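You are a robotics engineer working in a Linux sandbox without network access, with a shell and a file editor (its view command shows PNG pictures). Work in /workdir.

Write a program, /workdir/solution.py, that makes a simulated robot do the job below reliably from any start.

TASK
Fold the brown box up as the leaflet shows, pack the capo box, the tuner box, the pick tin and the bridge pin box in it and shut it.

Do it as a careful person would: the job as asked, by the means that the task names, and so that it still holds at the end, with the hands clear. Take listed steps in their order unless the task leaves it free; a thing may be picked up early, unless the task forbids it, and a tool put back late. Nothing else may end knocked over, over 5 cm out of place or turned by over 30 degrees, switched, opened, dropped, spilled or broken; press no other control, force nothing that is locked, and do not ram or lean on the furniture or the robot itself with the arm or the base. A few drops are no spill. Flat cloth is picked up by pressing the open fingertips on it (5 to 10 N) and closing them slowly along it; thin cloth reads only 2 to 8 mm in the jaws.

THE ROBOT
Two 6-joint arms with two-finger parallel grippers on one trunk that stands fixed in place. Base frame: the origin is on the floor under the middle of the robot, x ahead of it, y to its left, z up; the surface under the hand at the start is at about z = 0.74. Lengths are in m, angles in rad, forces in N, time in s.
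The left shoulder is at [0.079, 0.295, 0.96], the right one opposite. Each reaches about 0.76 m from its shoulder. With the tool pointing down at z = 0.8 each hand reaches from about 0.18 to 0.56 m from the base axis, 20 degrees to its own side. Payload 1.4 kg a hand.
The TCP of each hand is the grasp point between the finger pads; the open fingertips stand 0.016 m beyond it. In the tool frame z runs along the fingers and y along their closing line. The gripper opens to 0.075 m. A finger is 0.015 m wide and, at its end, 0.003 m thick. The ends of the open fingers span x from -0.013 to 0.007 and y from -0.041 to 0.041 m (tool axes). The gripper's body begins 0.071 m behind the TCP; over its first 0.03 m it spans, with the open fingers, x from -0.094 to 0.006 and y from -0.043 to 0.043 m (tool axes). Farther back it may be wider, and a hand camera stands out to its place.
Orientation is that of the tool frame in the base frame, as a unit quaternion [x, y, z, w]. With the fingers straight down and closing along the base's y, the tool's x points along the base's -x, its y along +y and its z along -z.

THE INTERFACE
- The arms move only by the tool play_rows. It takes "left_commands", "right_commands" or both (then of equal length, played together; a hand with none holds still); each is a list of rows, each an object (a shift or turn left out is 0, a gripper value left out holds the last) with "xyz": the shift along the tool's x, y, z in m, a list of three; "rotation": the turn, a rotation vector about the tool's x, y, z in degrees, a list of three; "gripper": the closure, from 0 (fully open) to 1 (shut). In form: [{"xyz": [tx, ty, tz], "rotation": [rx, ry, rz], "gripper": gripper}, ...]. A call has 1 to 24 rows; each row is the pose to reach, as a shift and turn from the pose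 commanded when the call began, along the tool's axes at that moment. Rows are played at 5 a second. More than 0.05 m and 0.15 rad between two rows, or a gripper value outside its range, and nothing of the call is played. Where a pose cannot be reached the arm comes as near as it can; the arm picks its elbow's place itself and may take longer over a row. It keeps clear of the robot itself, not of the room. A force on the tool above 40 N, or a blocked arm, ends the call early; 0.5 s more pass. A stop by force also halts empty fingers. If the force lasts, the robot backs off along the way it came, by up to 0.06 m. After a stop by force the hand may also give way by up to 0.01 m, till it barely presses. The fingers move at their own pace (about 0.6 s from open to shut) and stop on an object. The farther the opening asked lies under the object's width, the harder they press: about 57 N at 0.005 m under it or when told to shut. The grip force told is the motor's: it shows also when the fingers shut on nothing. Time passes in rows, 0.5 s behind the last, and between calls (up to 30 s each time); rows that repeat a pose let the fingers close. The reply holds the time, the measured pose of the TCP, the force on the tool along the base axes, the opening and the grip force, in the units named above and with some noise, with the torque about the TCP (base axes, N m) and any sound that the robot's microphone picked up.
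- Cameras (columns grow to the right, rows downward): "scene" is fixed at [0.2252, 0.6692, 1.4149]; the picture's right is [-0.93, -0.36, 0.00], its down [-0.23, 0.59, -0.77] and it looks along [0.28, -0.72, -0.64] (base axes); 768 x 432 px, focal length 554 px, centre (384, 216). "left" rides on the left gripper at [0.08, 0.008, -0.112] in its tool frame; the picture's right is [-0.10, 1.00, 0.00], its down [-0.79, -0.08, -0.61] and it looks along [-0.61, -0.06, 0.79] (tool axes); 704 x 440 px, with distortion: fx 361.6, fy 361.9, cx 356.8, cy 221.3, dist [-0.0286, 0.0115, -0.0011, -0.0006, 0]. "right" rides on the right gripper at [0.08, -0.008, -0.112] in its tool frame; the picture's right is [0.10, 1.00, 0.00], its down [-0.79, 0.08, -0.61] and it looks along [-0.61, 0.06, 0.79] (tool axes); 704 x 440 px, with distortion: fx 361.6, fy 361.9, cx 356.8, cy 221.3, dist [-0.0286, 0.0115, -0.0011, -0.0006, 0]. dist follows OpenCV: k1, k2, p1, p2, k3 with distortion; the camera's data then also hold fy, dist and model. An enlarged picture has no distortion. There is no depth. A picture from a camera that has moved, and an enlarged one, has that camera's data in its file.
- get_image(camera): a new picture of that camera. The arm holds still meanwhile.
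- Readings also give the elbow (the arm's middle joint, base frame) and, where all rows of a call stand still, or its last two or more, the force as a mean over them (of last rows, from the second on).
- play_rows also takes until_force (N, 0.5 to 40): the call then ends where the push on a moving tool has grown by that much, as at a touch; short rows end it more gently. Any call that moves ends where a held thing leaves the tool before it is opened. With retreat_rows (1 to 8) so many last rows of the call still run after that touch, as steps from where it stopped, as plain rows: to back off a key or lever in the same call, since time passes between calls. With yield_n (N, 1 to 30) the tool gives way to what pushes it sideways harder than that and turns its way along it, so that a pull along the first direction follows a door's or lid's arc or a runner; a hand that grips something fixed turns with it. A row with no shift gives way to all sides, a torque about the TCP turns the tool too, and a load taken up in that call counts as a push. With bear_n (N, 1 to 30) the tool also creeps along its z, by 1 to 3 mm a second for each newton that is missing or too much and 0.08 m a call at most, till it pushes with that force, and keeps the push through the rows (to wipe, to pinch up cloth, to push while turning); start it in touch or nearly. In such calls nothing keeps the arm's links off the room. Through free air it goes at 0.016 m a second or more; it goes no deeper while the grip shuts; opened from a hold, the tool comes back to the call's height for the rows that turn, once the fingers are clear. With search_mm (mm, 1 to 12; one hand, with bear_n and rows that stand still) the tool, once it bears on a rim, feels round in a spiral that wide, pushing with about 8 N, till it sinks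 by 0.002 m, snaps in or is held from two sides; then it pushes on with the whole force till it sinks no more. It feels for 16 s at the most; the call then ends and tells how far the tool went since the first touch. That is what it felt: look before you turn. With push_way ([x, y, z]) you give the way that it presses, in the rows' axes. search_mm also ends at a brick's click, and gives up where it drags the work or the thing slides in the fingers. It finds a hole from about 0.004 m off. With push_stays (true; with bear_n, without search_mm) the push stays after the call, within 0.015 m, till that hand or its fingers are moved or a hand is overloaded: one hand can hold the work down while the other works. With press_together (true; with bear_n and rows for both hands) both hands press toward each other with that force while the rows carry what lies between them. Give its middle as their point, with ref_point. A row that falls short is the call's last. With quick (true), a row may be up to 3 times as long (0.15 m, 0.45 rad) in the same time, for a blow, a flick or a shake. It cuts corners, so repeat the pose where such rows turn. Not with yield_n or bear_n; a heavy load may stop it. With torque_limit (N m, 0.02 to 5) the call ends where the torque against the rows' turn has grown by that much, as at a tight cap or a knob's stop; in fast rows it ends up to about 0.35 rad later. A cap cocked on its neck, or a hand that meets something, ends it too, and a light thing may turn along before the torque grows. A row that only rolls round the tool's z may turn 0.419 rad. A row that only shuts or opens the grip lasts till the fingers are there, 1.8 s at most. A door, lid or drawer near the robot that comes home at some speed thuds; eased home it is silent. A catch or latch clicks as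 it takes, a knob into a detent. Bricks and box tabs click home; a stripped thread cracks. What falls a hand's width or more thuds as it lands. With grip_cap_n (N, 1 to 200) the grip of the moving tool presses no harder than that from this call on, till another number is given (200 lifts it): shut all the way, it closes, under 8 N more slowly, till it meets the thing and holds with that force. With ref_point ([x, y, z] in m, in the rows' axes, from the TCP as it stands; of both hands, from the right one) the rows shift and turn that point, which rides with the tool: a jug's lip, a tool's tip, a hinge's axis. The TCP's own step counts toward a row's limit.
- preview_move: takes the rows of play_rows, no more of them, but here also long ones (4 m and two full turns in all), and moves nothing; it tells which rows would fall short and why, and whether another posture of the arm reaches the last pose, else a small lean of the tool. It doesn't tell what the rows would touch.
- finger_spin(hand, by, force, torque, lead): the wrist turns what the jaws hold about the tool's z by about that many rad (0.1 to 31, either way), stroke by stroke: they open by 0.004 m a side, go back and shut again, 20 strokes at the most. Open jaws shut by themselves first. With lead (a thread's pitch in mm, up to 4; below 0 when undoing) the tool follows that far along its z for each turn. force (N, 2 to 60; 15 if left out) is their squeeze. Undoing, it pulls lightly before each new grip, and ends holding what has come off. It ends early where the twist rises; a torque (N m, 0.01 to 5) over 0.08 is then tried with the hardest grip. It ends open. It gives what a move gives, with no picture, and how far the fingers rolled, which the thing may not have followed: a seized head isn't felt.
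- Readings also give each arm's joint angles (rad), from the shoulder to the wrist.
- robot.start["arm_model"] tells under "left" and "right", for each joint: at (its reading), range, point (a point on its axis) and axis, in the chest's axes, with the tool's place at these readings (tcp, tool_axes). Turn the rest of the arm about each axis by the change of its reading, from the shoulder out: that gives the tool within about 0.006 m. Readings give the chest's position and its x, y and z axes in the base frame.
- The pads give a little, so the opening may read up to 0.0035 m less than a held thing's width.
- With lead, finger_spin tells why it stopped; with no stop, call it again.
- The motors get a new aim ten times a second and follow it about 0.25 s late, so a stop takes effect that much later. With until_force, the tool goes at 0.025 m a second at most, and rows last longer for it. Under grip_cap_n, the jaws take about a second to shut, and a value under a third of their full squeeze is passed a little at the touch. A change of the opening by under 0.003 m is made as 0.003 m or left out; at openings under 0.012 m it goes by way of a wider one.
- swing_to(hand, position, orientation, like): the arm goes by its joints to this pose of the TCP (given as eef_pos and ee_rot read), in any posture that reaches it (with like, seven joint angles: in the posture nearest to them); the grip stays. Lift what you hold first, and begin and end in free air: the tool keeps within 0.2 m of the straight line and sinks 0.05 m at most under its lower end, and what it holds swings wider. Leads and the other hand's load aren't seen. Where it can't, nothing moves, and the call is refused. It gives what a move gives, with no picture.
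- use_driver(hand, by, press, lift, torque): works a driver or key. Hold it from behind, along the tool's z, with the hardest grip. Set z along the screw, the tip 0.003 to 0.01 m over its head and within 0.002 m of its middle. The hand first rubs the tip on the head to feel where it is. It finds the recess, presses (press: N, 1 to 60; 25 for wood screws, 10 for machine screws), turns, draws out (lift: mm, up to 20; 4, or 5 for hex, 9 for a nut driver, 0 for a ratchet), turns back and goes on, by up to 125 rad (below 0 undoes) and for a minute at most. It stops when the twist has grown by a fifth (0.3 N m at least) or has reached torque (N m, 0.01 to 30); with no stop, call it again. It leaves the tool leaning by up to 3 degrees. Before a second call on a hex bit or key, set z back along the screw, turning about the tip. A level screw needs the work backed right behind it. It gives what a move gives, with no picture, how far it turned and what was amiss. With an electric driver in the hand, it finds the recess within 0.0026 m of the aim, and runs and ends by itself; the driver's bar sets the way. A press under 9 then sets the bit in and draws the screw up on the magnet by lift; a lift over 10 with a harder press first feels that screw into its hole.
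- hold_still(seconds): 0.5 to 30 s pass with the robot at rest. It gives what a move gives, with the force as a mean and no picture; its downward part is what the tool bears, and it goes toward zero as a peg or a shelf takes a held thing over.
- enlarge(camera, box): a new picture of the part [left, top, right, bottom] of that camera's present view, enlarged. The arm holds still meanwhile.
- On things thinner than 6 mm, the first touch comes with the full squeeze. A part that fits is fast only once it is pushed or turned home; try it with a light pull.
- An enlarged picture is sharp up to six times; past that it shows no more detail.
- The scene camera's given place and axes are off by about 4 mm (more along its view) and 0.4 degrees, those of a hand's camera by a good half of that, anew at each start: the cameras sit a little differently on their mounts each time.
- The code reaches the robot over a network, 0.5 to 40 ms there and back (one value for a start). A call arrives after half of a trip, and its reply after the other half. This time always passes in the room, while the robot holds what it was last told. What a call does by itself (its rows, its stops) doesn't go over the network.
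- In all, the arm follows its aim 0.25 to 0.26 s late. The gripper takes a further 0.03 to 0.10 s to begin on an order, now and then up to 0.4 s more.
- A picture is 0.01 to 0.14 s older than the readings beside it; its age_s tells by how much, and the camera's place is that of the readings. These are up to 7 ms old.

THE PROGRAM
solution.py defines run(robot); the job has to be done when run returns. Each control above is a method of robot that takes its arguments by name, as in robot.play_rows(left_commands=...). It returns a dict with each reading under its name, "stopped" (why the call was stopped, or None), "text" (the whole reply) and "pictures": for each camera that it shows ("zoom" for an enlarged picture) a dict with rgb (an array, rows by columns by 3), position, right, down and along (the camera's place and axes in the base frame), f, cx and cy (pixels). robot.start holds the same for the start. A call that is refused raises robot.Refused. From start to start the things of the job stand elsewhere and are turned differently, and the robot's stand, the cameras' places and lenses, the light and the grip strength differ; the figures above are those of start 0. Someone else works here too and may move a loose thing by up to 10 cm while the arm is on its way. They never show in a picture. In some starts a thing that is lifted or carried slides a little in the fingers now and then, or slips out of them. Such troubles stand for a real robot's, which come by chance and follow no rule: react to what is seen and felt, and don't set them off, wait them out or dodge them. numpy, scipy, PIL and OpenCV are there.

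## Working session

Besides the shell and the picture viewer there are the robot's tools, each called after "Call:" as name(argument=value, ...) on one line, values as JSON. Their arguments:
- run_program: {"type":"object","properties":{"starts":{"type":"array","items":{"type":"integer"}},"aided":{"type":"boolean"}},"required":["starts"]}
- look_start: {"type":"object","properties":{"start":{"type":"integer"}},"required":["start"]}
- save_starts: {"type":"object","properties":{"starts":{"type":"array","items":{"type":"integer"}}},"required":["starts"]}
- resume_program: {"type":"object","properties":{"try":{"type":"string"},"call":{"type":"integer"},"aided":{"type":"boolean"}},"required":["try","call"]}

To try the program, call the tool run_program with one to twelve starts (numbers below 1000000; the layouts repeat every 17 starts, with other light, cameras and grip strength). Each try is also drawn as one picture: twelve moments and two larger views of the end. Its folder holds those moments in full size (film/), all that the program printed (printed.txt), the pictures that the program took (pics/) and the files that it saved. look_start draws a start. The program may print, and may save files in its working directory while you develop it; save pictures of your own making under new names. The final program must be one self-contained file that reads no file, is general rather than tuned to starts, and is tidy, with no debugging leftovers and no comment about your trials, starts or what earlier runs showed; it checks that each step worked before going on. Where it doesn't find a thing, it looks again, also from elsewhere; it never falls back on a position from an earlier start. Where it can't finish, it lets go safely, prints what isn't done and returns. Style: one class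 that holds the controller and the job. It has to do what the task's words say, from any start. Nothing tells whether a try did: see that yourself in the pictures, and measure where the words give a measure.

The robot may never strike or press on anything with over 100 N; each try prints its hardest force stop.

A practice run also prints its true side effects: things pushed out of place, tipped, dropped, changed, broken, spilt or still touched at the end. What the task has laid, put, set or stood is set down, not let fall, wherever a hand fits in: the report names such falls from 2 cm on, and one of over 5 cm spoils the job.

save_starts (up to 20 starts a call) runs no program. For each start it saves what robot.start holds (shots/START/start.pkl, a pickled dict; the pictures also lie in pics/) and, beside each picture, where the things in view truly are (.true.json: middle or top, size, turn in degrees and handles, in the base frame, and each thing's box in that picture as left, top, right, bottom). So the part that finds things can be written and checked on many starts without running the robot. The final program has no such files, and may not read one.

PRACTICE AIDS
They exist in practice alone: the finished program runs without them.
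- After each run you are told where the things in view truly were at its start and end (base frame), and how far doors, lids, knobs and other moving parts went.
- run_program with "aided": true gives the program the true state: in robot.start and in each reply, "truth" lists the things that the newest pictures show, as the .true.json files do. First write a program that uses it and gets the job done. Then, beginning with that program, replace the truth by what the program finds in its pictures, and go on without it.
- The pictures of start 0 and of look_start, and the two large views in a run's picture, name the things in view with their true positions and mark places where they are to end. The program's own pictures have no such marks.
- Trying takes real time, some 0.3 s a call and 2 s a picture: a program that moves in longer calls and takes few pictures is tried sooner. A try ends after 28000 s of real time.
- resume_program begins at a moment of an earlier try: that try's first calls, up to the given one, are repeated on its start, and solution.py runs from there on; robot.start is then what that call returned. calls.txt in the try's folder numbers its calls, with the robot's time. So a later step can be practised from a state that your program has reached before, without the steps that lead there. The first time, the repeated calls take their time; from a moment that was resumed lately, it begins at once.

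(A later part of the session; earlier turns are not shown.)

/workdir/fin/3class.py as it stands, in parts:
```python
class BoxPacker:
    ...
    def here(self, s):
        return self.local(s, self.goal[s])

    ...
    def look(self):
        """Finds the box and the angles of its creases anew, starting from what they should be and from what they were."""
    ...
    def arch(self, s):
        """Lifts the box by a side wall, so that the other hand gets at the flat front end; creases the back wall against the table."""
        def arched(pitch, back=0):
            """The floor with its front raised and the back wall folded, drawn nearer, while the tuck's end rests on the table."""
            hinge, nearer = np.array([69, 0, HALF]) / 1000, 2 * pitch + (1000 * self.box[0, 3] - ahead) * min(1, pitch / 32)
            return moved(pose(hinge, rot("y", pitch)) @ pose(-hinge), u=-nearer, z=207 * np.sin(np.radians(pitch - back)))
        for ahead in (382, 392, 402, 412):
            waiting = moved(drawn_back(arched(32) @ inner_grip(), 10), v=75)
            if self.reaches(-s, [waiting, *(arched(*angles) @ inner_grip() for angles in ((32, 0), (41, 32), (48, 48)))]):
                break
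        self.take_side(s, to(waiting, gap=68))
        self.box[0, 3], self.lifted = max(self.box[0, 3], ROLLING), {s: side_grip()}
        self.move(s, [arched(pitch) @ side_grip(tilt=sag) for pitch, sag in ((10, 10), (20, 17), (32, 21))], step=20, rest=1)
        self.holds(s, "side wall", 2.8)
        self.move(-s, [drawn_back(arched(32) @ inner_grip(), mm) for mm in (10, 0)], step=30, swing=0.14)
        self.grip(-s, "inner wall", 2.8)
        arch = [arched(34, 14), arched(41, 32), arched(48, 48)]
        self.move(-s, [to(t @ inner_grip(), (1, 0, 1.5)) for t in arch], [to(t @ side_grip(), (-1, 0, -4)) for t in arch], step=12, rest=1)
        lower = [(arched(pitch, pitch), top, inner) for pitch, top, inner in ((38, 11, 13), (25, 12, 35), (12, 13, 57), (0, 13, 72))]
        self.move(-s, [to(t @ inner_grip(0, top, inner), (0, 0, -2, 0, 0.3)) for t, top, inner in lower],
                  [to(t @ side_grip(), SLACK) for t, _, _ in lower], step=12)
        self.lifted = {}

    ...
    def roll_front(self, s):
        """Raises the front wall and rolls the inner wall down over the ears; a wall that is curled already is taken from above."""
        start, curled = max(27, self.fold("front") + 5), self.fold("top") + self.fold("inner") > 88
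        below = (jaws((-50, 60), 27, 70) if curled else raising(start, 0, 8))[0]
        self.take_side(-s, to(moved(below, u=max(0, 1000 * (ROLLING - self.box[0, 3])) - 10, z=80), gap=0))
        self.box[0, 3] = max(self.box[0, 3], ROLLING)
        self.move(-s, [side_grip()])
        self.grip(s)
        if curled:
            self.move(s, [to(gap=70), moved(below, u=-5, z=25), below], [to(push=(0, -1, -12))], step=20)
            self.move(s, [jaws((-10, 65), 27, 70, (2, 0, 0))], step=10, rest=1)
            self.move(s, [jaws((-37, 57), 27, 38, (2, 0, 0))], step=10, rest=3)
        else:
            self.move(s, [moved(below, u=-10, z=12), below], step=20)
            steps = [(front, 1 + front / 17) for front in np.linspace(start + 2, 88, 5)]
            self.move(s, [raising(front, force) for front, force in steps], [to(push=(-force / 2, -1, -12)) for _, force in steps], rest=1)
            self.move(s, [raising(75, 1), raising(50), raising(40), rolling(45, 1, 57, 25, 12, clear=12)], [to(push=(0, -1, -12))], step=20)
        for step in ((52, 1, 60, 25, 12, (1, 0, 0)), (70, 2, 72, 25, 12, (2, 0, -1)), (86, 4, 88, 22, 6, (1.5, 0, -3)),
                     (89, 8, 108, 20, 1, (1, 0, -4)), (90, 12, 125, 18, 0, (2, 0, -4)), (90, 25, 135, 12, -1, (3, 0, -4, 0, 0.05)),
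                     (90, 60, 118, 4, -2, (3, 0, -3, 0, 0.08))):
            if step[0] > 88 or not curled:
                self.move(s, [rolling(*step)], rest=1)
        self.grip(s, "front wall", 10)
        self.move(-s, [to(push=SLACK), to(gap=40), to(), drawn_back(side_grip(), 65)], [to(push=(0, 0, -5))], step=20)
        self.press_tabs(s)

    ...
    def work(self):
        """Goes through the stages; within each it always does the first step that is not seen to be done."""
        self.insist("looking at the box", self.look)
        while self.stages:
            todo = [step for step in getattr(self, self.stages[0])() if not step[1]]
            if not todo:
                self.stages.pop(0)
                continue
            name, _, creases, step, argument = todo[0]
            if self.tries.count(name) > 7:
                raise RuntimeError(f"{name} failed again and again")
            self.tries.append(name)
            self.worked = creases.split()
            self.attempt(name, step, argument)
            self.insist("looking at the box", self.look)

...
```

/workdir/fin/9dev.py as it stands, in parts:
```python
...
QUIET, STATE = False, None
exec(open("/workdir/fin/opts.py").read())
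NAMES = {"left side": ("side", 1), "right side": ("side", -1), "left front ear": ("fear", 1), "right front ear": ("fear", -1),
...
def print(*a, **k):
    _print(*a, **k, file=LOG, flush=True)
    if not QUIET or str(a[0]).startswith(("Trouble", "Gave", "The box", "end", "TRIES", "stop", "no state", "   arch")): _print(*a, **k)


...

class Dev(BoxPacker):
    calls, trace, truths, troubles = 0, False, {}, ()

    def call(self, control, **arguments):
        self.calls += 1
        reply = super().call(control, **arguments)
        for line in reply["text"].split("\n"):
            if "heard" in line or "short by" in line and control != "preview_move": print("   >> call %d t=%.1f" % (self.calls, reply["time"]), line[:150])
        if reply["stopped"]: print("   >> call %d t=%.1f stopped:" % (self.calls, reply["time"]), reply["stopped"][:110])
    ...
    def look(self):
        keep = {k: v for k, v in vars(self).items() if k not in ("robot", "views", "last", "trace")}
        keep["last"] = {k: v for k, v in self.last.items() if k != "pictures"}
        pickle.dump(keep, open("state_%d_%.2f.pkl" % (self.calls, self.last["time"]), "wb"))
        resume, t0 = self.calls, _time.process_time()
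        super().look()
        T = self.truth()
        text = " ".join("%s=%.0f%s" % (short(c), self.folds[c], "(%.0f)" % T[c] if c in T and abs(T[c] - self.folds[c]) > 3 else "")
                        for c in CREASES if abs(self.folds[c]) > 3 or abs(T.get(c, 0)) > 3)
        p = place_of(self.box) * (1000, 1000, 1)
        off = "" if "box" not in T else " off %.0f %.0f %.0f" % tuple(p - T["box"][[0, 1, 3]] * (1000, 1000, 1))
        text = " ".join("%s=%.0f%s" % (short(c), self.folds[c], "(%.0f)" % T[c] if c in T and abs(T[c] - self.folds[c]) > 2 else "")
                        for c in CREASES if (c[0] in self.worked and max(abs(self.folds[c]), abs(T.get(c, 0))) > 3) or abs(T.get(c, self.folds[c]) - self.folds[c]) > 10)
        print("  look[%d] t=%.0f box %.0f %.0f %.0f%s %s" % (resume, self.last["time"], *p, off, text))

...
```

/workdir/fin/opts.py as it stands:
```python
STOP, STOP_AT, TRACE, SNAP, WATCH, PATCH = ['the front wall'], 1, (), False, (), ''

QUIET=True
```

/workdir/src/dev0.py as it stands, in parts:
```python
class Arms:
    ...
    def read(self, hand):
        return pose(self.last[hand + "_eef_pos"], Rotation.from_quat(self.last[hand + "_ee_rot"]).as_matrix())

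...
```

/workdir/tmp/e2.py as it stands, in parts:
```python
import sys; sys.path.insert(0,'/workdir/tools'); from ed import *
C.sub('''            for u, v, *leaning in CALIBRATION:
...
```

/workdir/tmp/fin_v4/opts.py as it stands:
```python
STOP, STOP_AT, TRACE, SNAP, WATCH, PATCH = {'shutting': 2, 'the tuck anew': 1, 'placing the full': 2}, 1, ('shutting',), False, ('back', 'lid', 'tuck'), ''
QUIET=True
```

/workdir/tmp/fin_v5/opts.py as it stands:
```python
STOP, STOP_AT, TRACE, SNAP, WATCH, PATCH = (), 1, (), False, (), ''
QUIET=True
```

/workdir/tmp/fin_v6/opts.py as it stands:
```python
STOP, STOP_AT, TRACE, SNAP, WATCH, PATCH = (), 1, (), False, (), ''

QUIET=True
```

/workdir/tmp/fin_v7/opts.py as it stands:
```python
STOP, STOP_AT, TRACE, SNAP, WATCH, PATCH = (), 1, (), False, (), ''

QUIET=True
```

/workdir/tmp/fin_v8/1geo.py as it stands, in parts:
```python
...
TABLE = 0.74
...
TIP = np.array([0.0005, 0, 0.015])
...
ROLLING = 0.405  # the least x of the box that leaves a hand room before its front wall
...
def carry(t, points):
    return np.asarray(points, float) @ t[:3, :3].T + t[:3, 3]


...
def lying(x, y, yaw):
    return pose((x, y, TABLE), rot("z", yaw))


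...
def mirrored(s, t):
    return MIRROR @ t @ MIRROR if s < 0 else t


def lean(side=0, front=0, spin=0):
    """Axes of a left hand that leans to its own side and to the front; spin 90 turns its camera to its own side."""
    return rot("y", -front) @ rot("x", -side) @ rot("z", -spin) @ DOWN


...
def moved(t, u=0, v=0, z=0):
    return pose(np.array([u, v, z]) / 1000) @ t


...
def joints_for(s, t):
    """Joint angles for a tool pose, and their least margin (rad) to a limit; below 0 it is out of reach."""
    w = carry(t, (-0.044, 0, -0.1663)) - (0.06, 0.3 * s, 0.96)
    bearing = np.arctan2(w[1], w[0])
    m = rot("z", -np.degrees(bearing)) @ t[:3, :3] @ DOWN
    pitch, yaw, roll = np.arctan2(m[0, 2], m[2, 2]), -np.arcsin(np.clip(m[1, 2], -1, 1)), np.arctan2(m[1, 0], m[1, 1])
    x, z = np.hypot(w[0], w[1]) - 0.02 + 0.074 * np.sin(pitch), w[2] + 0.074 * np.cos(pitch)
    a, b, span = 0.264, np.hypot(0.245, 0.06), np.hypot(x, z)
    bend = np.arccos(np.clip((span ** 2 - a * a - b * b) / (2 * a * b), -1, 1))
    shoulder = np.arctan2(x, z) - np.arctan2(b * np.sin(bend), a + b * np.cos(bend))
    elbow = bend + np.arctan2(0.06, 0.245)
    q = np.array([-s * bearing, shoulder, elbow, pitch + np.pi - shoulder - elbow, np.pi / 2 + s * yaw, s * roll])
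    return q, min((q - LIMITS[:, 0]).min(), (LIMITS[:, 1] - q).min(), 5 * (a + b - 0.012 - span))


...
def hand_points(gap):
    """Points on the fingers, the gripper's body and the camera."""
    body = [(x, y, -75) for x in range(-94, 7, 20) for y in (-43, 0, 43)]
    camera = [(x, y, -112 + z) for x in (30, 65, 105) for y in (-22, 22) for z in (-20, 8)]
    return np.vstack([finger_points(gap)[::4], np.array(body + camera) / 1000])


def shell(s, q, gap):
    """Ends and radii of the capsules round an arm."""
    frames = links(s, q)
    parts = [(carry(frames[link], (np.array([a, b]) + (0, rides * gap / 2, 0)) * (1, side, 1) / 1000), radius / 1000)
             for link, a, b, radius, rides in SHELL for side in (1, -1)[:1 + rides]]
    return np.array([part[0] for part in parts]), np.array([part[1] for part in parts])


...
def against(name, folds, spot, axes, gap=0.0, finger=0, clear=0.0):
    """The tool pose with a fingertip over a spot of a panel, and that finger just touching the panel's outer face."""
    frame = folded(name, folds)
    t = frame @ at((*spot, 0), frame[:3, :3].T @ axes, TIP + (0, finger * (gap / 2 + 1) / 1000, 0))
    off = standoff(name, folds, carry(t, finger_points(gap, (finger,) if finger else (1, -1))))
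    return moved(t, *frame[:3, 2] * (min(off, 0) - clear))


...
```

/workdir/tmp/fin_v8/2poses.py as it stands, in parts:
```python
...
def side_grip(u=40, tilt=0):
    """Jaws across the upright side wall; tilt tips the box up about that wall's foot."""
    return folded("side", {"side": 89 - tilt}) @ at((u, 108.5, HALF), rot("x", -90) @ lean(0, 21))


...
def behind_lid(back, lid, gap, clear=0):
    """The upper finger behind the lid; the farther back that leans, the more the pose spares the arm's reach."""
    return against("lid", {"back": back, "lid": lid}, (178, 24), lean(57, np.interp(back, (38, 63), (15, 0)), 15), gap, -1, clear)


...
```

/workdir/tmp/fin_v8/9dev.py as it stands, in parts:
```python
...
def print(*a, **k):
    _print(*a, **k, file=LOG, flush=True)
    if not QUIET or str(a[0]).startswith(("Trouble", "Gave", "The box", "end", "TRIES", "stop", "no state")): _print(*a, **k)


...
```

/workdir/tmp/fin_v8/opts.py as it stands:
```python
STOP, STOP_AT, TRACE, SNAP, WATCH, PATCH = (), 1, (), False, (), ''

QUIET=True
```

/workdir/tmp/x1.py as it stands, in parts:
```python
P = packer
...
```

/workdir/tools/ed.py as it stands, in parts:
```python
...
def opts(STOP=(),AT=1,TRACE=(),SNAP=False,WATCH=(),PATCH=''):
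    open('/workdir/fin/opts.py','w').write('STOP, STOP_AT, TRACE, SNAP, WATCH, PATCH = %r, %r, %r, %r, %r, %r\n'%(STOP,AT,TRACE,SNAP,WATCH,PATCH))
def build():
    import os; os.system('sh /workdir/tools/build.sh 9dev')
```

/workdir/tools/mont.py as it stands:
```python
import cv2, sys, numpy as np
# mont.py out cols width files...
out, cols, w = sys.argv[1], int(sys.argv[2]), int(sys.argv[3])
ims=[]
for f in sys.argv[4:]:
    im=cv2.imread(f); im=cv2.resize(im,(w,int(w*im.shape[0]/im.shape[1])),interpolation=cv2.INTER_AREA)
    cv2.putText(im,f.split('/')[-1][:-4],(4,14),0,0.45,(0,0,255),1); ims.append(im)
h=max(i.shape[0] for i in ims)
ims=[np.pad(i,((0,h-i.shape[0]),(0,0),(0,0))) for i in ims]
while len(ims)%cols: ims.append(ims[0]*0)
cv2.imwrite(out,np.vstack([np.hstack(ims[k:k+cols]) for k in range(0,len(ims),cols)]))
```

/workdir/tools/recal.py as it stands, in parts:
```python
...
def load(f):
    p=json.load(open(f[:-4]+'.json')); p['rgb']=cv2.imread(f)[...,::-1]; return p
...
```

```bash
cd /workdir; sed -n '87,110p' runs/150_start119/log.txt | cut -c1-160; ls runs/150_start119/film; sed -n 434,446p runs/150_start119/calls.txt; ls runs/150_start119/pics/*.png | xargs -n1 basename | tr '\n' ' '
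```

```text
== shutting the lid -1
   >> call 439 t=714.3 stopped: stopped in row 7 (right hand): the force on the tool passed its limit at 40 N (the readings are from after the
Trouble with shutting the lid: stopped in row 7 (right hand): the force on the tool passed its limit at 40 N (the readings are from after the stop); the command
   >> call 443 t=722.6 stopped: stopped in row 10 (right hand): the arm was blocked; the commanded pose is now the measured one
   >> call 444 t=725.9 stopped: stopped in row 12 (right hand): the force on the tool passed its limit at 40 N (the readings are from after th
  look[446] t=730 box 395 34 5 off -5 5 1 top=57(84) back=26 lid=38 tuck=46 Lwing=94 Rwing=92
== shutting the lid -1
   >> call 451 t=737.7 stopped: stopped in row 7 (right hand): the force on the tool passed its limit at 40 N (the readings are from after the
Trouble with shutting the lid: stopped in row 7 (right hand): the force on the tool passed its limit at 40 N (the readings are from after the stop); the command
   >> call 455 t=746.3 stopped: stopped in row 11 (right hand): the arm was blocked; the commanded pose is now the measured one
   >> call 456 t=749.0 stopped: stopped in row 11 (right hand): the arm was blocked (forearm on something outside); the commanded pose is now 
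  look[458] t=753 box 395 34 5 off -5 5 1 top=56(84) back=26 lid=38 tuck=46 Lwing=94 Rwing=96(92)
== shutting the lid -1
   >> call 462 t=758.9 stopped: stopped in row 20 (right hand): the force on the tool passed its limit at 40 N (the readings are from after th
Trouble with shutting the lid: stopped in row 20 (right hand): the force on the tool passed its limit at 40 N (the readings are from after the stop); the comman
  look[469] t=774 box 395 33 5 off -5 4 1 top=56(84) back=26 lid=38 tuck=46 Lwing=96(93) Rwing=98(92)
== the tuck anew -1
  look[481] t=797 box 396 34 6 off -4 5 1 top=56(82) back=20 lid=40
== the front wall anew +1
  look[493] t=818 box 396 34 6 off -5 5 1 top=56(85)
== shutting the lid -1
   >> call 498 t=825.0 stopped: stopped in row 7 (right hand): the force on the tool passed its limit at 40 N (the readings are from after the
Trouble with shutting the lid: stopped in row 7 (right hand): the force on the tool passed its limit at 40 N (the readings are from after the stop); the command
  look[505] t=842 box 396 33 6 off -5 4 1 top=56(85) back=19 lid=41 tuck=49 Lwing=99(93) Rwing=94
00_0s.png
01_38s.png
02_75s.png
03_128s.png
04_190s.png
05_270s.png
06_337s.png
07_464s.png
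08_608s.png
09_751s.png
10_878s.png
11_986s.png
434 704.1 s get_image
435 707.1 s play_rows
436 707.1 s get_image
437 707.2 s get_image
438 712.4 s play_rows
439 714.3 s play_rows
440 715.2 s play_rows
441 717.8 s play_rows
442 719.9 s play_rows
443 722.6 s play_rows
444 725.9 s play_rows
445 726.6 s swing_to
446 728.2 s swing_to
000_left.png 000_right.png 000_scene.png 005_left.png 006_right.png 010_left.png 012_left.png 015_left.png 017_left.png 020_left.png 022_left.png 024_left.png 027_left.png 031_right.png 033_right.png 036_right.png 038_right.png 041_right.png 043_right.png 046_right.png 048_right.png 060_left.png 061_right.png 089_left.png 090_right.png 106_left.png 107_right.png 117_left.png 118_right.png 132_left.png 133_right.png 148_left.png 149_right.png 167_left.png 168_right.png 201_left.png 202_right.png 211_left.png 212_right.png 229_left.png 230_right.png 262_left.png 263_right.png 293_left.png 294_right.png 306_left.png 307_right.png 319_left.png 320_right.png 321_scene.png 323_left.png 325_left.png 327_left.png 329_left.png 332_left.png 337_left.png 347_left.png 352_left.png 354_left.png 355_right.png 357_right.png 360_right.png 367_right.png 378_right.png 383_right.png 385_left.png 386_right.png 387_scene.png 389_left.png 400_left.png 401_right.png 403_left.png 406_left.png 423_left.png 428_left.png 430_left.png 431_right.png 434_right.png 440_left.png 441_right.png 443_right.png 454_left.png 455_right.png 458_right.png 461_right.png 468_right.png 476_right.png 480_right.png 482_left.png 483_right.png 495_left.png 496_right.png 508_left.png 509_right.png 519_left.png 520_right.png 532_left.png 533_right.png 544_left.png 545_right.png 557_left.png 558_right.png 569_left.png 570_right.png 583_left.png 584_right.png 596_left.png 597_right.png 607_left.png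 608_right.png 619_left.png 620_right.png 632_left.png 633_right.png 
```

```bash
cd /workdir; python3 tools/mont.py tmp/m.png 2 760 runs/150_start119/film/09_751s.png runs/150_start119/film/10_878s.png runs/150_start119/pics/482_left.png runs/150_start119/pics/483_right.png runs/150_start119/pics/443_right.png runs/150_start119/pics/000_scene.png
```

```text
(no output)
```

View /workdir/tmp/m.png

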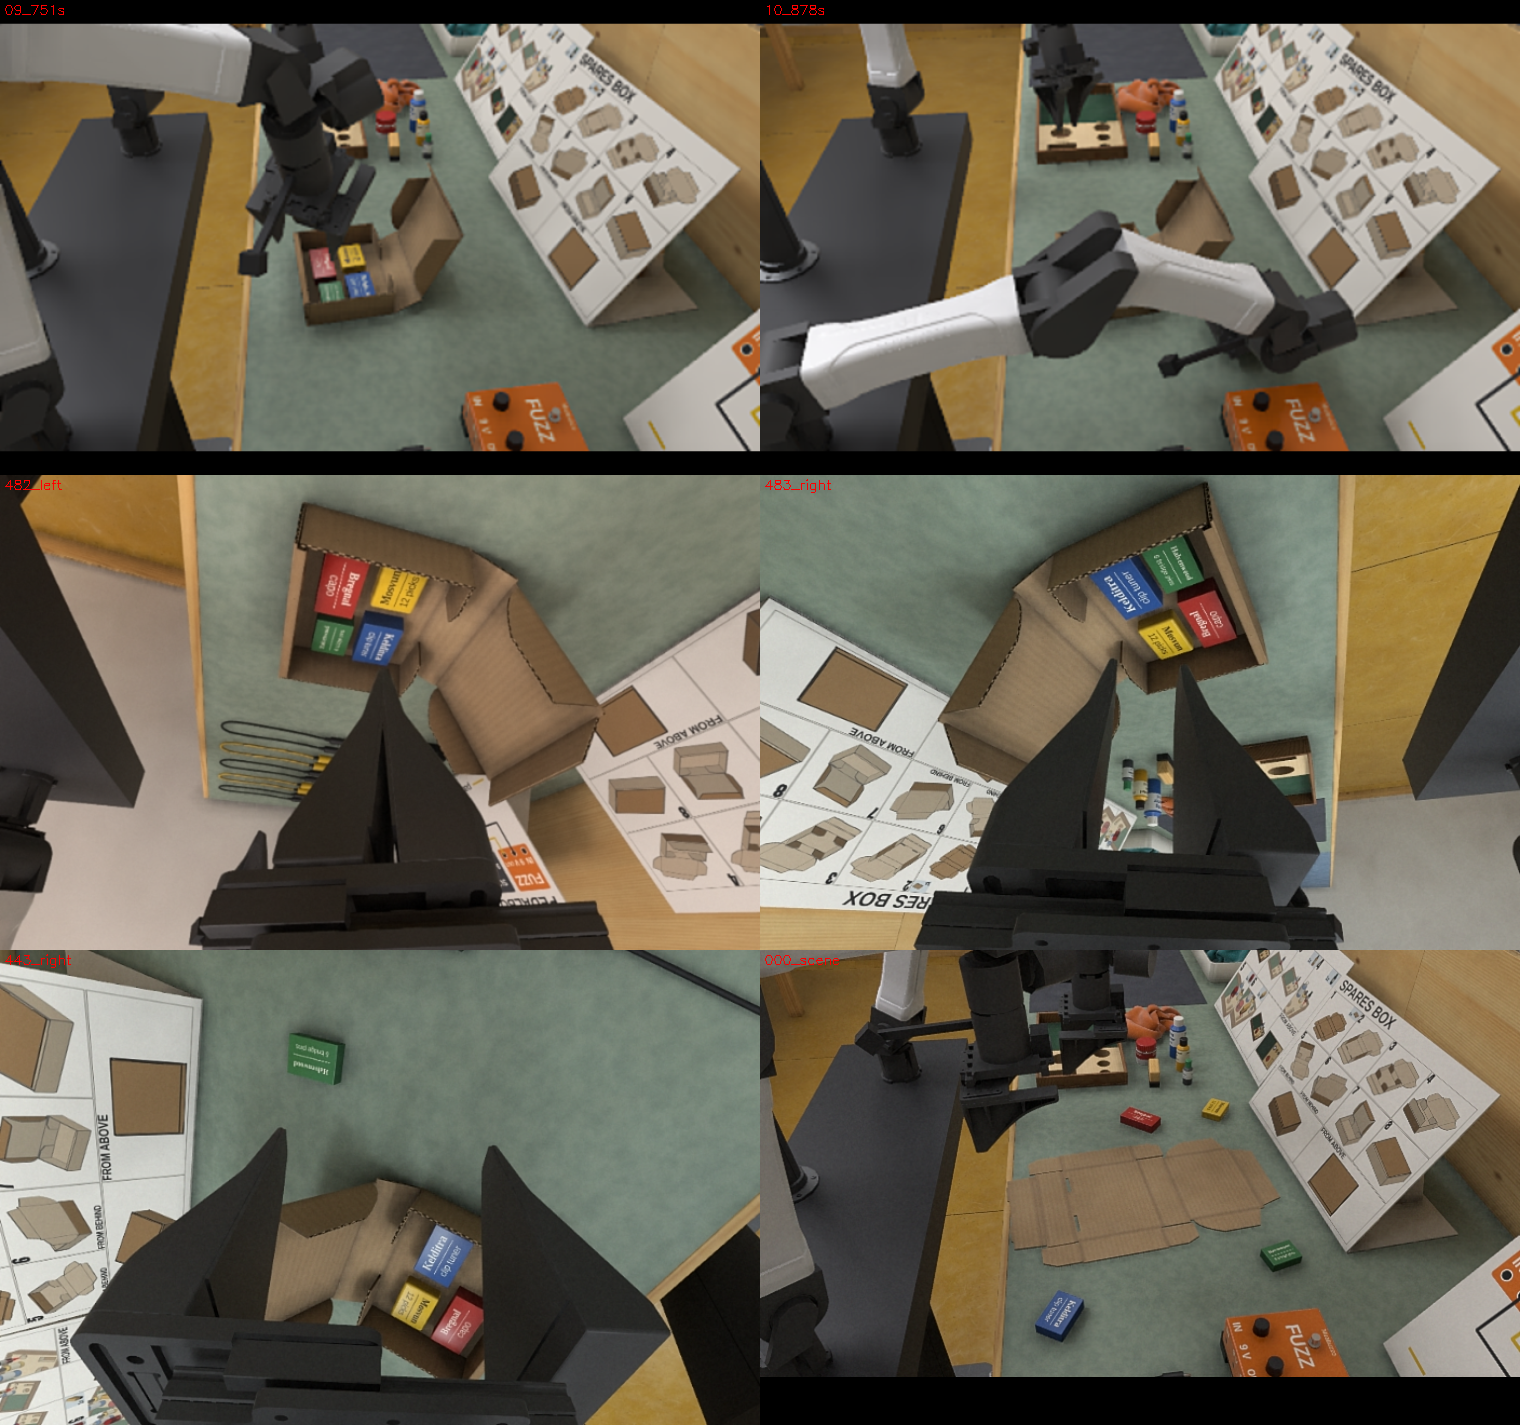

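```bash
cd /workdir; cat > tmp/g.py <<'E'
src=''.join(open('/workdir/fin/'+f).read() for f in ('1geo.py','2poses.py','3class.py')); exec(src)
np.set_printoptions(suppress=True,linewidth=200)
box=lying(0.400,0.029,5)
for back,lid in ((43,45),(38,40),(32,40),(26,38),(20,40)):
    t=box@mirrored(-1,behind_lid(back,lid,24,8))
    p=1000*(carry(t,hand_points(24))-(0,0,TABLE))
    q,m=joints_for(-1,t)
    ends,r=shell(-1,q,24)
    print(back,lid,'tip',(1000*(carry(t,TIP)-(0,0,TABLE))).round(),'low',p[p[:,2].argmin()].round(),'fore',p[p[:,0].argmax()].round(),'margin %.2f'%m,'shell low %.0f fore %.0f'%(1000*((ends[...,2].min(1)-r).min()-TABLE),1000*(ends[...,0].max(1)+r).max()))
import json
def ray(f,px):
    p=json.load(open(f)); d=np.array(p['along'])+np.array(p['right'])*(px[0]-p['cx'])/p['f']+np.array(p['down'])*(px[1]-p['cy'])/p['f']
    o=np.array(p['position']); return o+d*(0.74-o[2])/d[2]
for px in ((593,305),(485,168)): print(ray('/workdir/runs/150_start119/pics/000_scene.json',px).round(3))
E
python3 tmp/g.py
```

```text
43 45 tip [546.  11.  85.] low [548.   1.  73.] fore [646. -66. 140.] margin 0.07 shell low 68 fore 673
38 40 tip [571.  13.  73.] low [573.   3.  61.] fore [668. -64. 133.] margin -0.01 shell low 56 fore 691
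32 40 tip [583.  14.  61.] low [586.   4.  49.] fore [680. -63. 121.] margin -0.07 shell low 44 fore 702
26 38 tip [596.  15.  45.] low [598.   5.  33.] fore [693. -61. 105.] margin -0.13 shell low 28 fore 703
20 40 tip [602.  16.  34.] low [604.   6.  22.] fore [699. -61.  94.] margin -0.16 shell low 17 fore 704
[ 0.752 -0.118  0.74 ]
[0.684 0.255 0.74 ]
```

```bash
cd /workdir; for f in runs/14[1369]_*/log.txt runs/150_*/log.txt; do echo -n "$(echo $f | cut -d/ -f2): "; grep -B1 -m1 "== shutting" $f | grep -o "box [0-9-]* [0-9-]* [0-9-]*\| back=[0-9]*\| lid=[0-9]*" | tr -d '\n'; echo; done | awk '{printf "%s | ", $0; if (NR%3==0) print ""}'; grep -A9 "packing the bridge" runs/149_start102/log.txt | cut -c1-130 | head -24
```

```text
141_start68: box 383 32 1 back=44 lid=43 | 141_start69: box 393 -10 -2 back=40 lid=43 | 141_start70: box 378 30 -0 back=36 lid=40 | 
141_start71: box 393 32 2 back=40 lid=45 | 141_start73: box 397 8 0 back=39 lid=44 | 141_start74: box 383 -21 -1 back=38 lid=42 | 
141_start75: box 384 15 2 | 141_start89: box 395 24 -2 back=21 lid=46 | 143_start76: box 381 32 0 back=36 lid=41 | 
143_start77: box 395 -23 0 back=35 lid=42 | 143_start79: box 400 -25 0 back=35 lid=45 | 143_start80:  | 
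143_start81: box 396 -21 -2 back=34 lid=48 | 143_start82: box 381 -33 -2 back=38 lid=44 | 143_start83: box 382 -33 -2 back=39 lid=45 | 
143_start84: box 382 -20 -1 back=37 lid=37 | 146_start85: box 390 32 2 | 146_start86: box 387 12 2 | 
146_start87: box 391 -10 -0 back=33 lid=43 | 146_start88: box 383 31 1 back=39 lid=45 | 146_start90: box 396 -5 0 back=38 lid=42 | 
146_start91: box 383 -5 -1 back=38 lid=43 | 146_start92: box 395 10 2 back=39 lid=43 | 146_start93: box 395 33 -1 back=40 lid=45 | 
146_start94: box 390 -16 0 back=41 lid=41 | 146_start95: box 393 -30 0 back=33 lid=43 | 146_start96: box 392 -10 6 back=29 lid=47 | 
146_start97: box 397 -33 -0 back=40 lid=41 | 149_start100: box 390 -35 -1 | 149_start101: box 396 8 1 back=36 lid=46 | 
149_start102: box 391 40 3 back=43 lid=45 | 149_start103: box 392 6 1 back=40 lid=42 | 149_start104: box 384 9 2 back=37 lid=42 | 
149_start105: box 384 34 1 back=36 lid=39 | 149_start106: box 394 35 -0 back=34 lid=45 | 149_start107: box 389 -8 -1 back=34 lid=45 | 
149_start108:  | 149_start109: box 392 2 1 back=41 lid=45 | 149_start98: box 394 -8 -2 back=38 lid=45 | 
149_start99: box 387 -40 -1 back=38 lid=40 | 150_start108: box 386 -6 -1 back=41 lid=39 | 150_start110: box 385 29 0 back=41 lid=43 | 
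150_start111: box 387 -19 -1 | 150_start112: box 387 -34 -0 back=36 lid=41 | 150_start113:  | 
150_start114: box 398 -29 -2 back=43 lid=41 | 150_start115: box 387 -13 -2 back=37 lid=46 | 150_start116: box 396 -35 -1 back=39 lid=45 | 
150_start117: box 395 -33 -2 back=37 lid=46 | 150_start118: box 395 -2 -2 back=35 lid=46 | 150_start119: box 395 33 5 back=25 lid=39 | 
150_start78: box 386 -26 0 back=31 lid=43 | == packing the bridge pin box 
   found right [ 649. -112.   16.] (50, 36, 16) true [ 654. -116.  748.   15.    0.]
   previews 0
  look[398] t=654 box 391 40 3 off -4 4 1 top=68(84) back=43 lid=45
== packing the bridge pin box 
   found right [ 611. -112.   12.] (50, 36, 16) true [ 616. -119.  748.   11.    0.]
   previews 0
  look[410] t=671 box 391 40 3 off -4 4 1 top=68(84) back=43 lid=45
== packing the bridge pin box 
   found right [ 562. -120.   10.] (50, 36, 16) true [ 566. -126.  748.    9.    0.]
   previews 1
   plan width 36 tool z [ 0.34  0.   -0.94] slot [-26. -43.  90.] z 3
   under bridge pin box 0.91
   slid bridge pin box share 0.45 -2
   inspect capo box [-30.  35.  90.] True true [-29.  33.  12.  90.   0.]
   inspect tuner box [ 20. -33.  91.] True true [ 20. -35.  12.  91.   0.]
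   inspect pick tin [21. 43. 91.] True true [21. 41. 11. 90.  0.]
   inspect bridge pin box [-29. -40.  90.] True true [-29. -43.  11.  90.   0.]
--
TRIES {'packing the pick tin': 2, 'packing the bridge pin box': 3} troubles ()
```

```bash
cd /workdir; cat > tmp/g.py <<'E'
src=''.join(open('/workdir/fin/'+f).read() for f in ('1geo.py','2poses.py','3class.py')); exec(src)
np.set_printoptions(suppress=True,linewidth=200)
def bl(back,lid,gap,clear,side,front,spin,spot):
    return against("lid", {"back": back, "lid": lid}, spot, lean(side, front, spin), gap, -1, clear)
for bx in ((0.400,0.033,5),(0.385,0.0,0)):
  box=lying(*bx)
  for back,lid in ((38,42),(30,40),(20,40)):
    for side,front,spin,spot in ((57,15,15,(178,24)),(57,25,15,(178,24)),(57,35,15,(178,24)),(57,25,15,(178,45)),(57,35,15,(178,45)),(65,25,15,(178,45)),(65,15,15,(178,45)),(70,15,15,(178,24))):
        t=box@mirrored(-1,bl(back,lid,24,8,side,front,spin,spot))
        p=1000*(carry(t,hand_points(24))-(0,0,TABLE))
        q,m=joints_for(-1,t)
        q2,m2=joints_for(-1,t@np.eye(4)); m2=joints_for(-1,box@mirrored(-1,moved(bl(back,lid,24,8,side,front,spin,spot),u=-5,v=100,z=10)))[1]
        ends,r=shell(-1,q,24)
        print(back,lid,side,front,spin,spot,'tip',(1000*(carry(t,TIP)-(0,0,TABLE))).round(),'m %.2f %.2f'%(m,m2),q.round(1),'low %.0f'%(1000*((ends[...,2].min(1)-r).min()-TABLE)))
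E
python3 tmp/g.py
```

```text
38 42 57 15 15 (178, 24) tip [567.  17.  75.] m 0.01 0.02 [0.3 1.3 0.7 0.6 0.7 0.1] low 58
38 42 57 25 15 (178, 24) tip [576.  17.  75.] m 0.11 0.13 [0.3 1.2 1.  0.3 0.7 0.1] low 59
38 42 57 35 15 (178, 24) tip [584.  18.  75.] m 0.21 0.25 [0.3 1.1 1.2 0.1 0.7 0. ] low 50
38 42 57 25 15 (178, 45) tip [565.  -5.  77.] m 0.18 0.18 [0.3 1.1 1.1 0.3 0.7 0. ] low 61
38 42 57 35 15 (178, 45) tip [571.  -4.  78.] m 0.30 0.31 [ 0.3  1.   1.3  0.   0.7 -0. ] low 53
38 42 65 25 15 (178, 45) tip [559.  -4.  78.] m 0.20 0.16 [0.3 1.1 1.1 0.2 0.5 0.1] low 54
38 42 65 15 15 (178, 45) tip [554.  -4.  77.] m 0.10 0.04 [0.3 1.2 0.9 0.4 0.5 0.1] low 59
38 42 70 15 15 (178, 24) tip [561.  19.  75.] m 0.05 0.01 [0.3 1.3 0.8 0.3 0.4 0.2] low 56
30 40 57 15 15 (178, 24) tip [587.  18.  57.] m -0.09 -0.07 [0.3 1.5 0.2 0.8 0.7 0.1] low 40
30 40 57 25 15 (178, 24) tip [594.  19.  56.] m 0.02 0.05 [0.3 1.3 0.7 0.4 0.7 0.1] low 40
30 40 57 35 15 (178, 24) tip [600.  20.  56.] m 0.13 0.17 [0.3 1.2 1.  0.1 0.7 0. ] low 31
30 40 57 25 15 (178, 45) tip [582.  -3.  61.] m 0.10 0.11 [0.3 1.2 1.  0.3 0.7 0. ] low 45
30 40 57 35 15 (178, 45) tip [586.  -3.  62.] m 0.22 0.24 [ 0.3  1.1  1.2  0.   0.7 -0. ] low 37
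30 40 65 25 15 (178, 45) tip [575.  -2.  63.] m 0.12 0.09 [0.3 1.2 1.  0.2 0.5 0. ] low 39
30 40 65 15 15 (178, 45) tip [570.  -3.  63.] m 0.01 -0.04 [0.3 1.3 0.7 0.5 0.5 0.1] low 45
30 40 70 15 15 (178, 24) tip [579.  20.  59.] m -0.04 -0.08 [0.3 1.5 0.5 0.5 0.4 0.2] low 39
20 40 57 15 15 (178, 24) tip [602.  20.  34.] m -0.16 -0.14 [0.3 1.6 0.2 0.8 0.7 0.1] low 17
20 40 57 25 15 (178, 24) tip [608.  20.  32.] m -0.05 -0.01 [0.3 1.5 0.4 0.5 0.7 0. ] low 16
20 40 57 35 15 (178, 24) tip [612.  21.  32.] m 0.07 0.12 [0.3 1.3 0.9 0.1 0.7 0. ] low 7
20 40 57 25 15 (178, 45) tip [595.  -2.  41.] m 0.04 0.05 [0.3 1.3 0.8 0.4 0.7 0. ] low 25
20 40 57 35 15 (178, 45) tip [599.  -2.  41.] m 0.16 0.18 [ 0.3  1.2  1.1  0.1  0.7 -0. ] low 16
20 40 65 25 15 (178, 45) tip [587.  -1.  45.] m 0.05 0.03 [0.3 1.3 0.8 0.3 0.5 0. ] low 21
20 40 65 15 15 (178, 45) tip [584.  -1.  44.] m -0.06 -0.10 [0.2 1.5 0.4 0.7 0.5 0.1] low 26
20 40 70 15 15 (178, 24) tip [593.  21.  38.] m -0.12 -0.16 [0.3 1.7 0.2 0.6 0.4 0.2] low 19
38 42 57 15 15 (178, 24) tip [550. -31.  75.] m 0.22 0.23 [0.2 1.  1.2 0.4 0.7 0.1] low 58
38 42 57 25 15 (178, 24) tip [559. -31.  75.] m 0.32 0.35 [0.2 1.  1.3 0.1 0.7 0.1] low 59
38 42 57 35 15 (178, 24) tip [567. -31.  75.] m 0.42 0.46 [ 0.3  0.9  1.5 -0.1  0.7  0. ] low 50
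38 42 57 25 15 (178, 45) tip [546. -52.  77.] m 0.40 0.39 [0.2 0.9 1.4 0.1 0.7 0. ] low 61
38 42 57 35 15 (178, 45) tip [552. -52.  78.] m 0.51 0.53 [ 0.2  0.9  1.6 -0.1  0.7  0. ] low 53
38 42 65 25 15 (178, 45) tip [540. -50.  78.] m 0.41 0.37 [ 0.2  0.9  1.5 -0.   0.5  0.1] low 54
38 42 65 15 15 (178, 45) tip [535. -50.  77.] m 0.31 0.25 [0.2 1.  1.3 0.2 0.5 0.1] low 59
38 42 70 15 15 (178, 24) tip [544. -28.  75.] m 0.27 0.22 [0.2 1.1 1.3 0.1 0.4 0.2] low 56
30 40 57 15 15 (178, 24) tip [570. -31.  57.] m 0.13 0.14 [0.2 1.2 1.  0.4 0.7 0.1] low 40
30 40 57 25 15 (178, 24) tip [577. -31.  56.] m 0.23 0.26 [0.2 1.1 1.2 0.1 0.7 0.1] low 40
30 40 57 35 15 (178, 24) tip [583. -31.  56.] m 0.34 0.39 [ 0.2  1.   1.4 -0.1  0.7  0. ] low 31
30 40 57 25 15 (178, 45) tip [563. -52.  61.] m 0.32 0.32 [0.2 1.  1.3 0.1 0.7 0. ] low 45
30 40 57 35 15 (178, 45) tip [567. -52.  62.] m 0.44 0.46 [ 0.2  0.9  1.5 -0.1  0.7  0. ] low 37
30 40 65 25 15 (178, 45) tip [556. -50.  63.] m 0.34 0.30 [0.2 1.  1.4 0.  0.5 0.1] low 39
30 40 65 15 15 (178, 45) tip [551. -50.  63.] m 0.23 0.17 [0.2 1.1 1.2 0.3 0.5 0.1] low 45
30 40 70 15 15 (178, 24) tip [562. -28.  59.] m 0.18 0.13 [0.2 1.2 1.1 0.2 0.4 0.2] low 39
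20 40 57 15 15 (178, 24) tip [585. -31.  34.] m 0.05 0.07 [0.2 1.3 0.8 0.5 0.7 0.1] low 17
20 40 57 25 15 (178, 24) tip [591. -31.  32.] m 0.17 0.20 [0.2 1.2 1.1 0.2 0.7 0.1] low 16
20 40 57 35 15 (178, 24) tip [595. -31.  32.] m 0.28 0.33 [ 0.2  1.1  1.3 -0.1  0.7  0. ] low 7
20 40 57 25 15 (178, 45) tip [576. -52.  41.] m 0.26 0.26 [0.2 1.1 1.2 0.1 0.7 0. ] low 25
20 40 57 35 15 (178, 45) tip [580. -52.  41.] m 0.37 0.39 [ 0.2  1.   1.4 -0.1  0.7 -0. ] low 16
20 40 65 25 15 (178, 45) tip [568. -50.  45.] m 0.27 0.24 [0.2 1.1 1.3 0.  0.5 0.1] low 21
20 40 65 15 15 (178, 45) tip [565. -50.  44.] m 0.16 0.11 [0.2 1.2 1.1 0.3 0.5 0.1] low 26
20 40 70 15 15 (178, 24) tip [576. -28.  38.] m 0.10 0.06 [0.2 1.3 0.9 0.2 0.4 0.2] low 19
```

```bash
cd /workdir; cat > tmp/o.py <<'E'
import sys; sys.path.insert(0,'/workdir/tools'); from ed import *
G.sub("(2 * a * b), -1, 1))","(2 * a * b), -1, 0.953))  # never quite straight")
P.sub('''    return against("lid", {"back": back, "lid": lid}, (178, 24), lean(57, np.interp(back, (38, 63), (15, 0)), 15), gap, -1, clear)''',
'''    v, front = (np.interp(back, (22, 43, 63), values) for values in ((45, 24, 24), (30, 12, 0)))
    return against("lid", {"back": back, "lid": lid}, (178, v), lean(57, front, 15), gap, -1, clear)''')
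C.sub('''        self.box[0, 3], self.lifted = max(self.box[0, 3], ROLLING), {s: side_grip()}
''','''        self.box[0, 3] = max(self.box[0, 3], ROLLING)
        self.lifted = {s: self.here(s)}
''')
C.sub('((10, 10), (20, 17), (32, 21))','((10, 10), (20, 17), (32, 22))')
C.sub('''            self.tries.append(name)
''','''            if self.tries.count(name) % 4 > 1 and step in (self.crease_ends, self.roll_front, self.raise_lid, self.fold_tuck, self.shut):
                argument = -argument  # the hands swap their parts
            self.tries.append(name)
''')
D.sub('''class Dev(BoxPacker):''','''_fitted, SHARES = fitted, []


def fitted(*a):
    r = _fitted(*a)
    SHARES.append("%d/%d" % (r[2][0].sum(), r[2][1].sum()))
    return r


class Dev(BoxPacker):''')
D.sub('''        super().look()
''','''        SHARES.clear()
        try: super().look()
        except RuntimeError:
            print("   look failed", *SHARES); raise
''')
D.sub('''*p, off, text))''','''*p, off, text), *SHARES)''')
D.sub('"stop", "no state", "   arch")','"stop", "no state")')
opts()
open('/workdir/fin/opts.py','a').write('\nQUIET=False\n'); build()
E
python3 tmp/o.py; grep -n "arccos" fin/1geo.py
```

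```text
183:    bend = np.arccos(np.clip((span ** 2 - a * a - b * b) / (2 * a * b), -1, 0.953))  # never quite straight
```

Call:
resume_program(try="150_start119", call=434, aided=true)

```text
start 119: the program ran to its end; ended at 751 s after 35 calls; force stops 0; side effects: none; picture: runs/156_start119/film.png
truly, at the start (base frame, m): brown box middle [0.412, 0.05, 0.741], turned -84.0 degrees; capo box middle [0.492, 0.26, 0.749], turned -39.0 degrees; brown box inside top [0.414, 0.05, 0.743], turned -84.0 degrees; tuner box middle [0.325, -0.184, 0.749], turned -121.0 degrees; pick tin middle [0.646, 0.278, 0.748], turned -124.0 degrees; bridge pin box middle [0.654, -0.116, 0.748], turned 15.0 degrees; brown box left side middle [0.4, 0.159, 0.741], turned to 0.0 degrees (shut 90.0, open 0.0); brown box left front ear middle [0.306, 0.148, 0.741], turned to -0.0 degrees (shut 90.0, open 0.0); brown box left back ear middle [0.491, 0.169, 0.741], turned to 0.0 degrees (shut 90.0, open 0.0); brown box front wall middle [0.321, 0.04, 0.741], turned to -0.0 degrees (shut 90.0, open 0.0); brown box wall top middle [0.295, 0.037, 0.741], turned to -0.0 degrees (shut 90.0, open 0.0); brown box inner wall middle [0.27, 0.034, 0.741], turned to 0.0 degrees (shut 90.0, open 0.0); brown box back wall middle [0.503, 0.06, 0.741], turned to -0.0 degrees (shut 90.0, open 0.0); brown box right front ear middle [0.331, -0.069, 0.741], turned to -0.0 degrees (shut 90.0, open 0.0); brown box left lid wing middle [0.581, 0.169, 0.741], turned to 0.0 degrees (shut 90.0, open 0.0); brown box right side middle [0.424, -0.058, 0.741], turned to 0.0 degrees (shut 90.0, open 0.0)
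truly, at the end (base frame, m): brown box middle [0.393, 0.035, 0.741], turned -85.0 degrees; brown box left lid wing middle [0.39, 0.117, 0.77], turned to 92.0 degrees (shut 90.0, open 0.0); brown box left side middle [0.385, 0.122, 0.764], turned to 89.2 degrees (shut 90.0, open 0.0); brown box right lid wing middle [0.405, -0.045, 0.77], turned to 91.8 degrees (shut 90.0, open 0.0); brown box right side middle [0.401, -0.051, 0.764], turned to 89.1 degrees (shut 90.0, open 0.0); brown box right front ear middle [0.333, -0.029, 0.764], turned to 89.6 degrees (shut 90.0, open 0.0); brown box wall top middle [0.327, 0.029, 0.787], turned to 84.1 degrees (shut 90.0, open 0.0); brown box lid middle [0.4, 0.036, 0.787], turned to 92.4 degrees (shut 90.0, open 0.0); brown box lid flap middle [0.336, 0.03, 0.769], turned to 87.0 degrees (shut 90.0, open 0.0); brown box inner wall middle [0.331, 0.03, 0.765], turned to 95.0 degrees (shut 90.0, open 0.0); brown box front wall middle [0.324, 0.029, 0.764], turned to 89.4 degrees (shut 90.0, open 0.0); brown box back wall middle [0.463, 0.042, 0.764], turned to 87.1 degrees (shut 90.0, open 0.0); power lead middle [0.353, -0.312, 0.743]; power plug middle [0.46, -0.291, 0.746], turned -90.0 degrees; power plug middle [0.46, -0.333, 0.746], turned -90.0 degrees; patch plug middle [0.47, -0.379, 0.747], turned -90.0 degrees
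truly, parts that move: brown box left side turns from 90 (shut) to 0 (open) degrees: 0 at the start, 0 to 160.1 on the way, 89.2 at the end; brown box left front ear turns from 90 (shut) to 0 (open) degrees: -0 at the start, -76.2 to 159 on the way, 89.6 at the end; brown box left back ear turns from 90 (shut) to 0 (open) degrees: 0 at the start, -76.1 to 166.6 on the way, 89.3 at the end; brown box front wall turns from 90 (shut) to 0 (open) degrees: -0 at the start, -4.8 to 90.7 on the way, 89.4 at the end; brown box wall top turns from 90 (shut) to 0 (open) degrees: -0 at the start, -1.3 to 85.6 on the way, 84.1 at the end; brown box inner wall turns from 90 (shut) to 0 (open) degrees: 0 at the start, -1.5 to 133.8 on the way, 95 at the end; brown box back wall turns from 90 (shut) to 0 (open) degrees: -0 at the start, -0.4 to 90.6 on the way, 87.1 at the end; brown box right front ear turns from 90 (shut) to 0 (open) degrees: -0 at the start, -78.7 to 164.3 on the way, 89.6 at the end
state 150_start119/state_434_704.10.pkl
  look[434] t=707 box 395 33 5 off -5 4 1 top=58(84) back=25 lid=38 672/703
== shutting the lid -1
  look[466] t=750 box 389 38 6 off -4 3 1 top=57(84) back=88 lid=91 tuck=88 Lwing=94 Rwing=95(92) 609/611
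The box is folded, packed and shut.
end c469 t=750 box 393 35 z741 yaw 5 tilt 0 Lwing=92 Lside=89 Rwing=92 Rside=89 Rfear=90 Lfear=90 Lbear=89 top=84 lid=92 tuck=87 back=88
TRIES {'packing the pick tin': 2, 'packing the bridge pin box': 3} troubles ()
```

```bash
cd /workdir; ls; ls runs | tail -30; cat fin/opts.py; wc -l fin/*.py solution.py; cat tools/build.sh
```

```text
__pycache__
fin
pics
runs
shots
solution.py
src
start0
tmp
tools
149_start100
149_start101
149_start102
149_start103
149_start104
149_start105
149_start106
149_start107
149_start108
149_start109
149_start98
149_start99
150_start108
150_start110
150_start111
150_start112
150_start113
150_start114
150_start115
150_start116
150_start117
150_start118
150_start119
150_start78
151_start113
152_start113
153_start110
154_start111
155_start114
156_start119
STOP, STOP_AT, TRACE, SNAP, WATCH, PATCH = (), 1, (), False, (), ''

QUIET=False
   529 fin/1geo.py
   113 fin/2poses.py
   958 fin/3class.py
   207 fin/9dev.py
     3 fin/opts.py
  1807 solution.py
  3617 total
#!/bin/sh
# build.sh [dev]: the final program, or with the development wrapper
cd /workdir; cat fin/1geo.py fin/2poses.py fin/3class.py > solution.py
for f in "$@"; do cat fin/$f.py >> solution.py; done
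python3 -m py_compile solution.py
```

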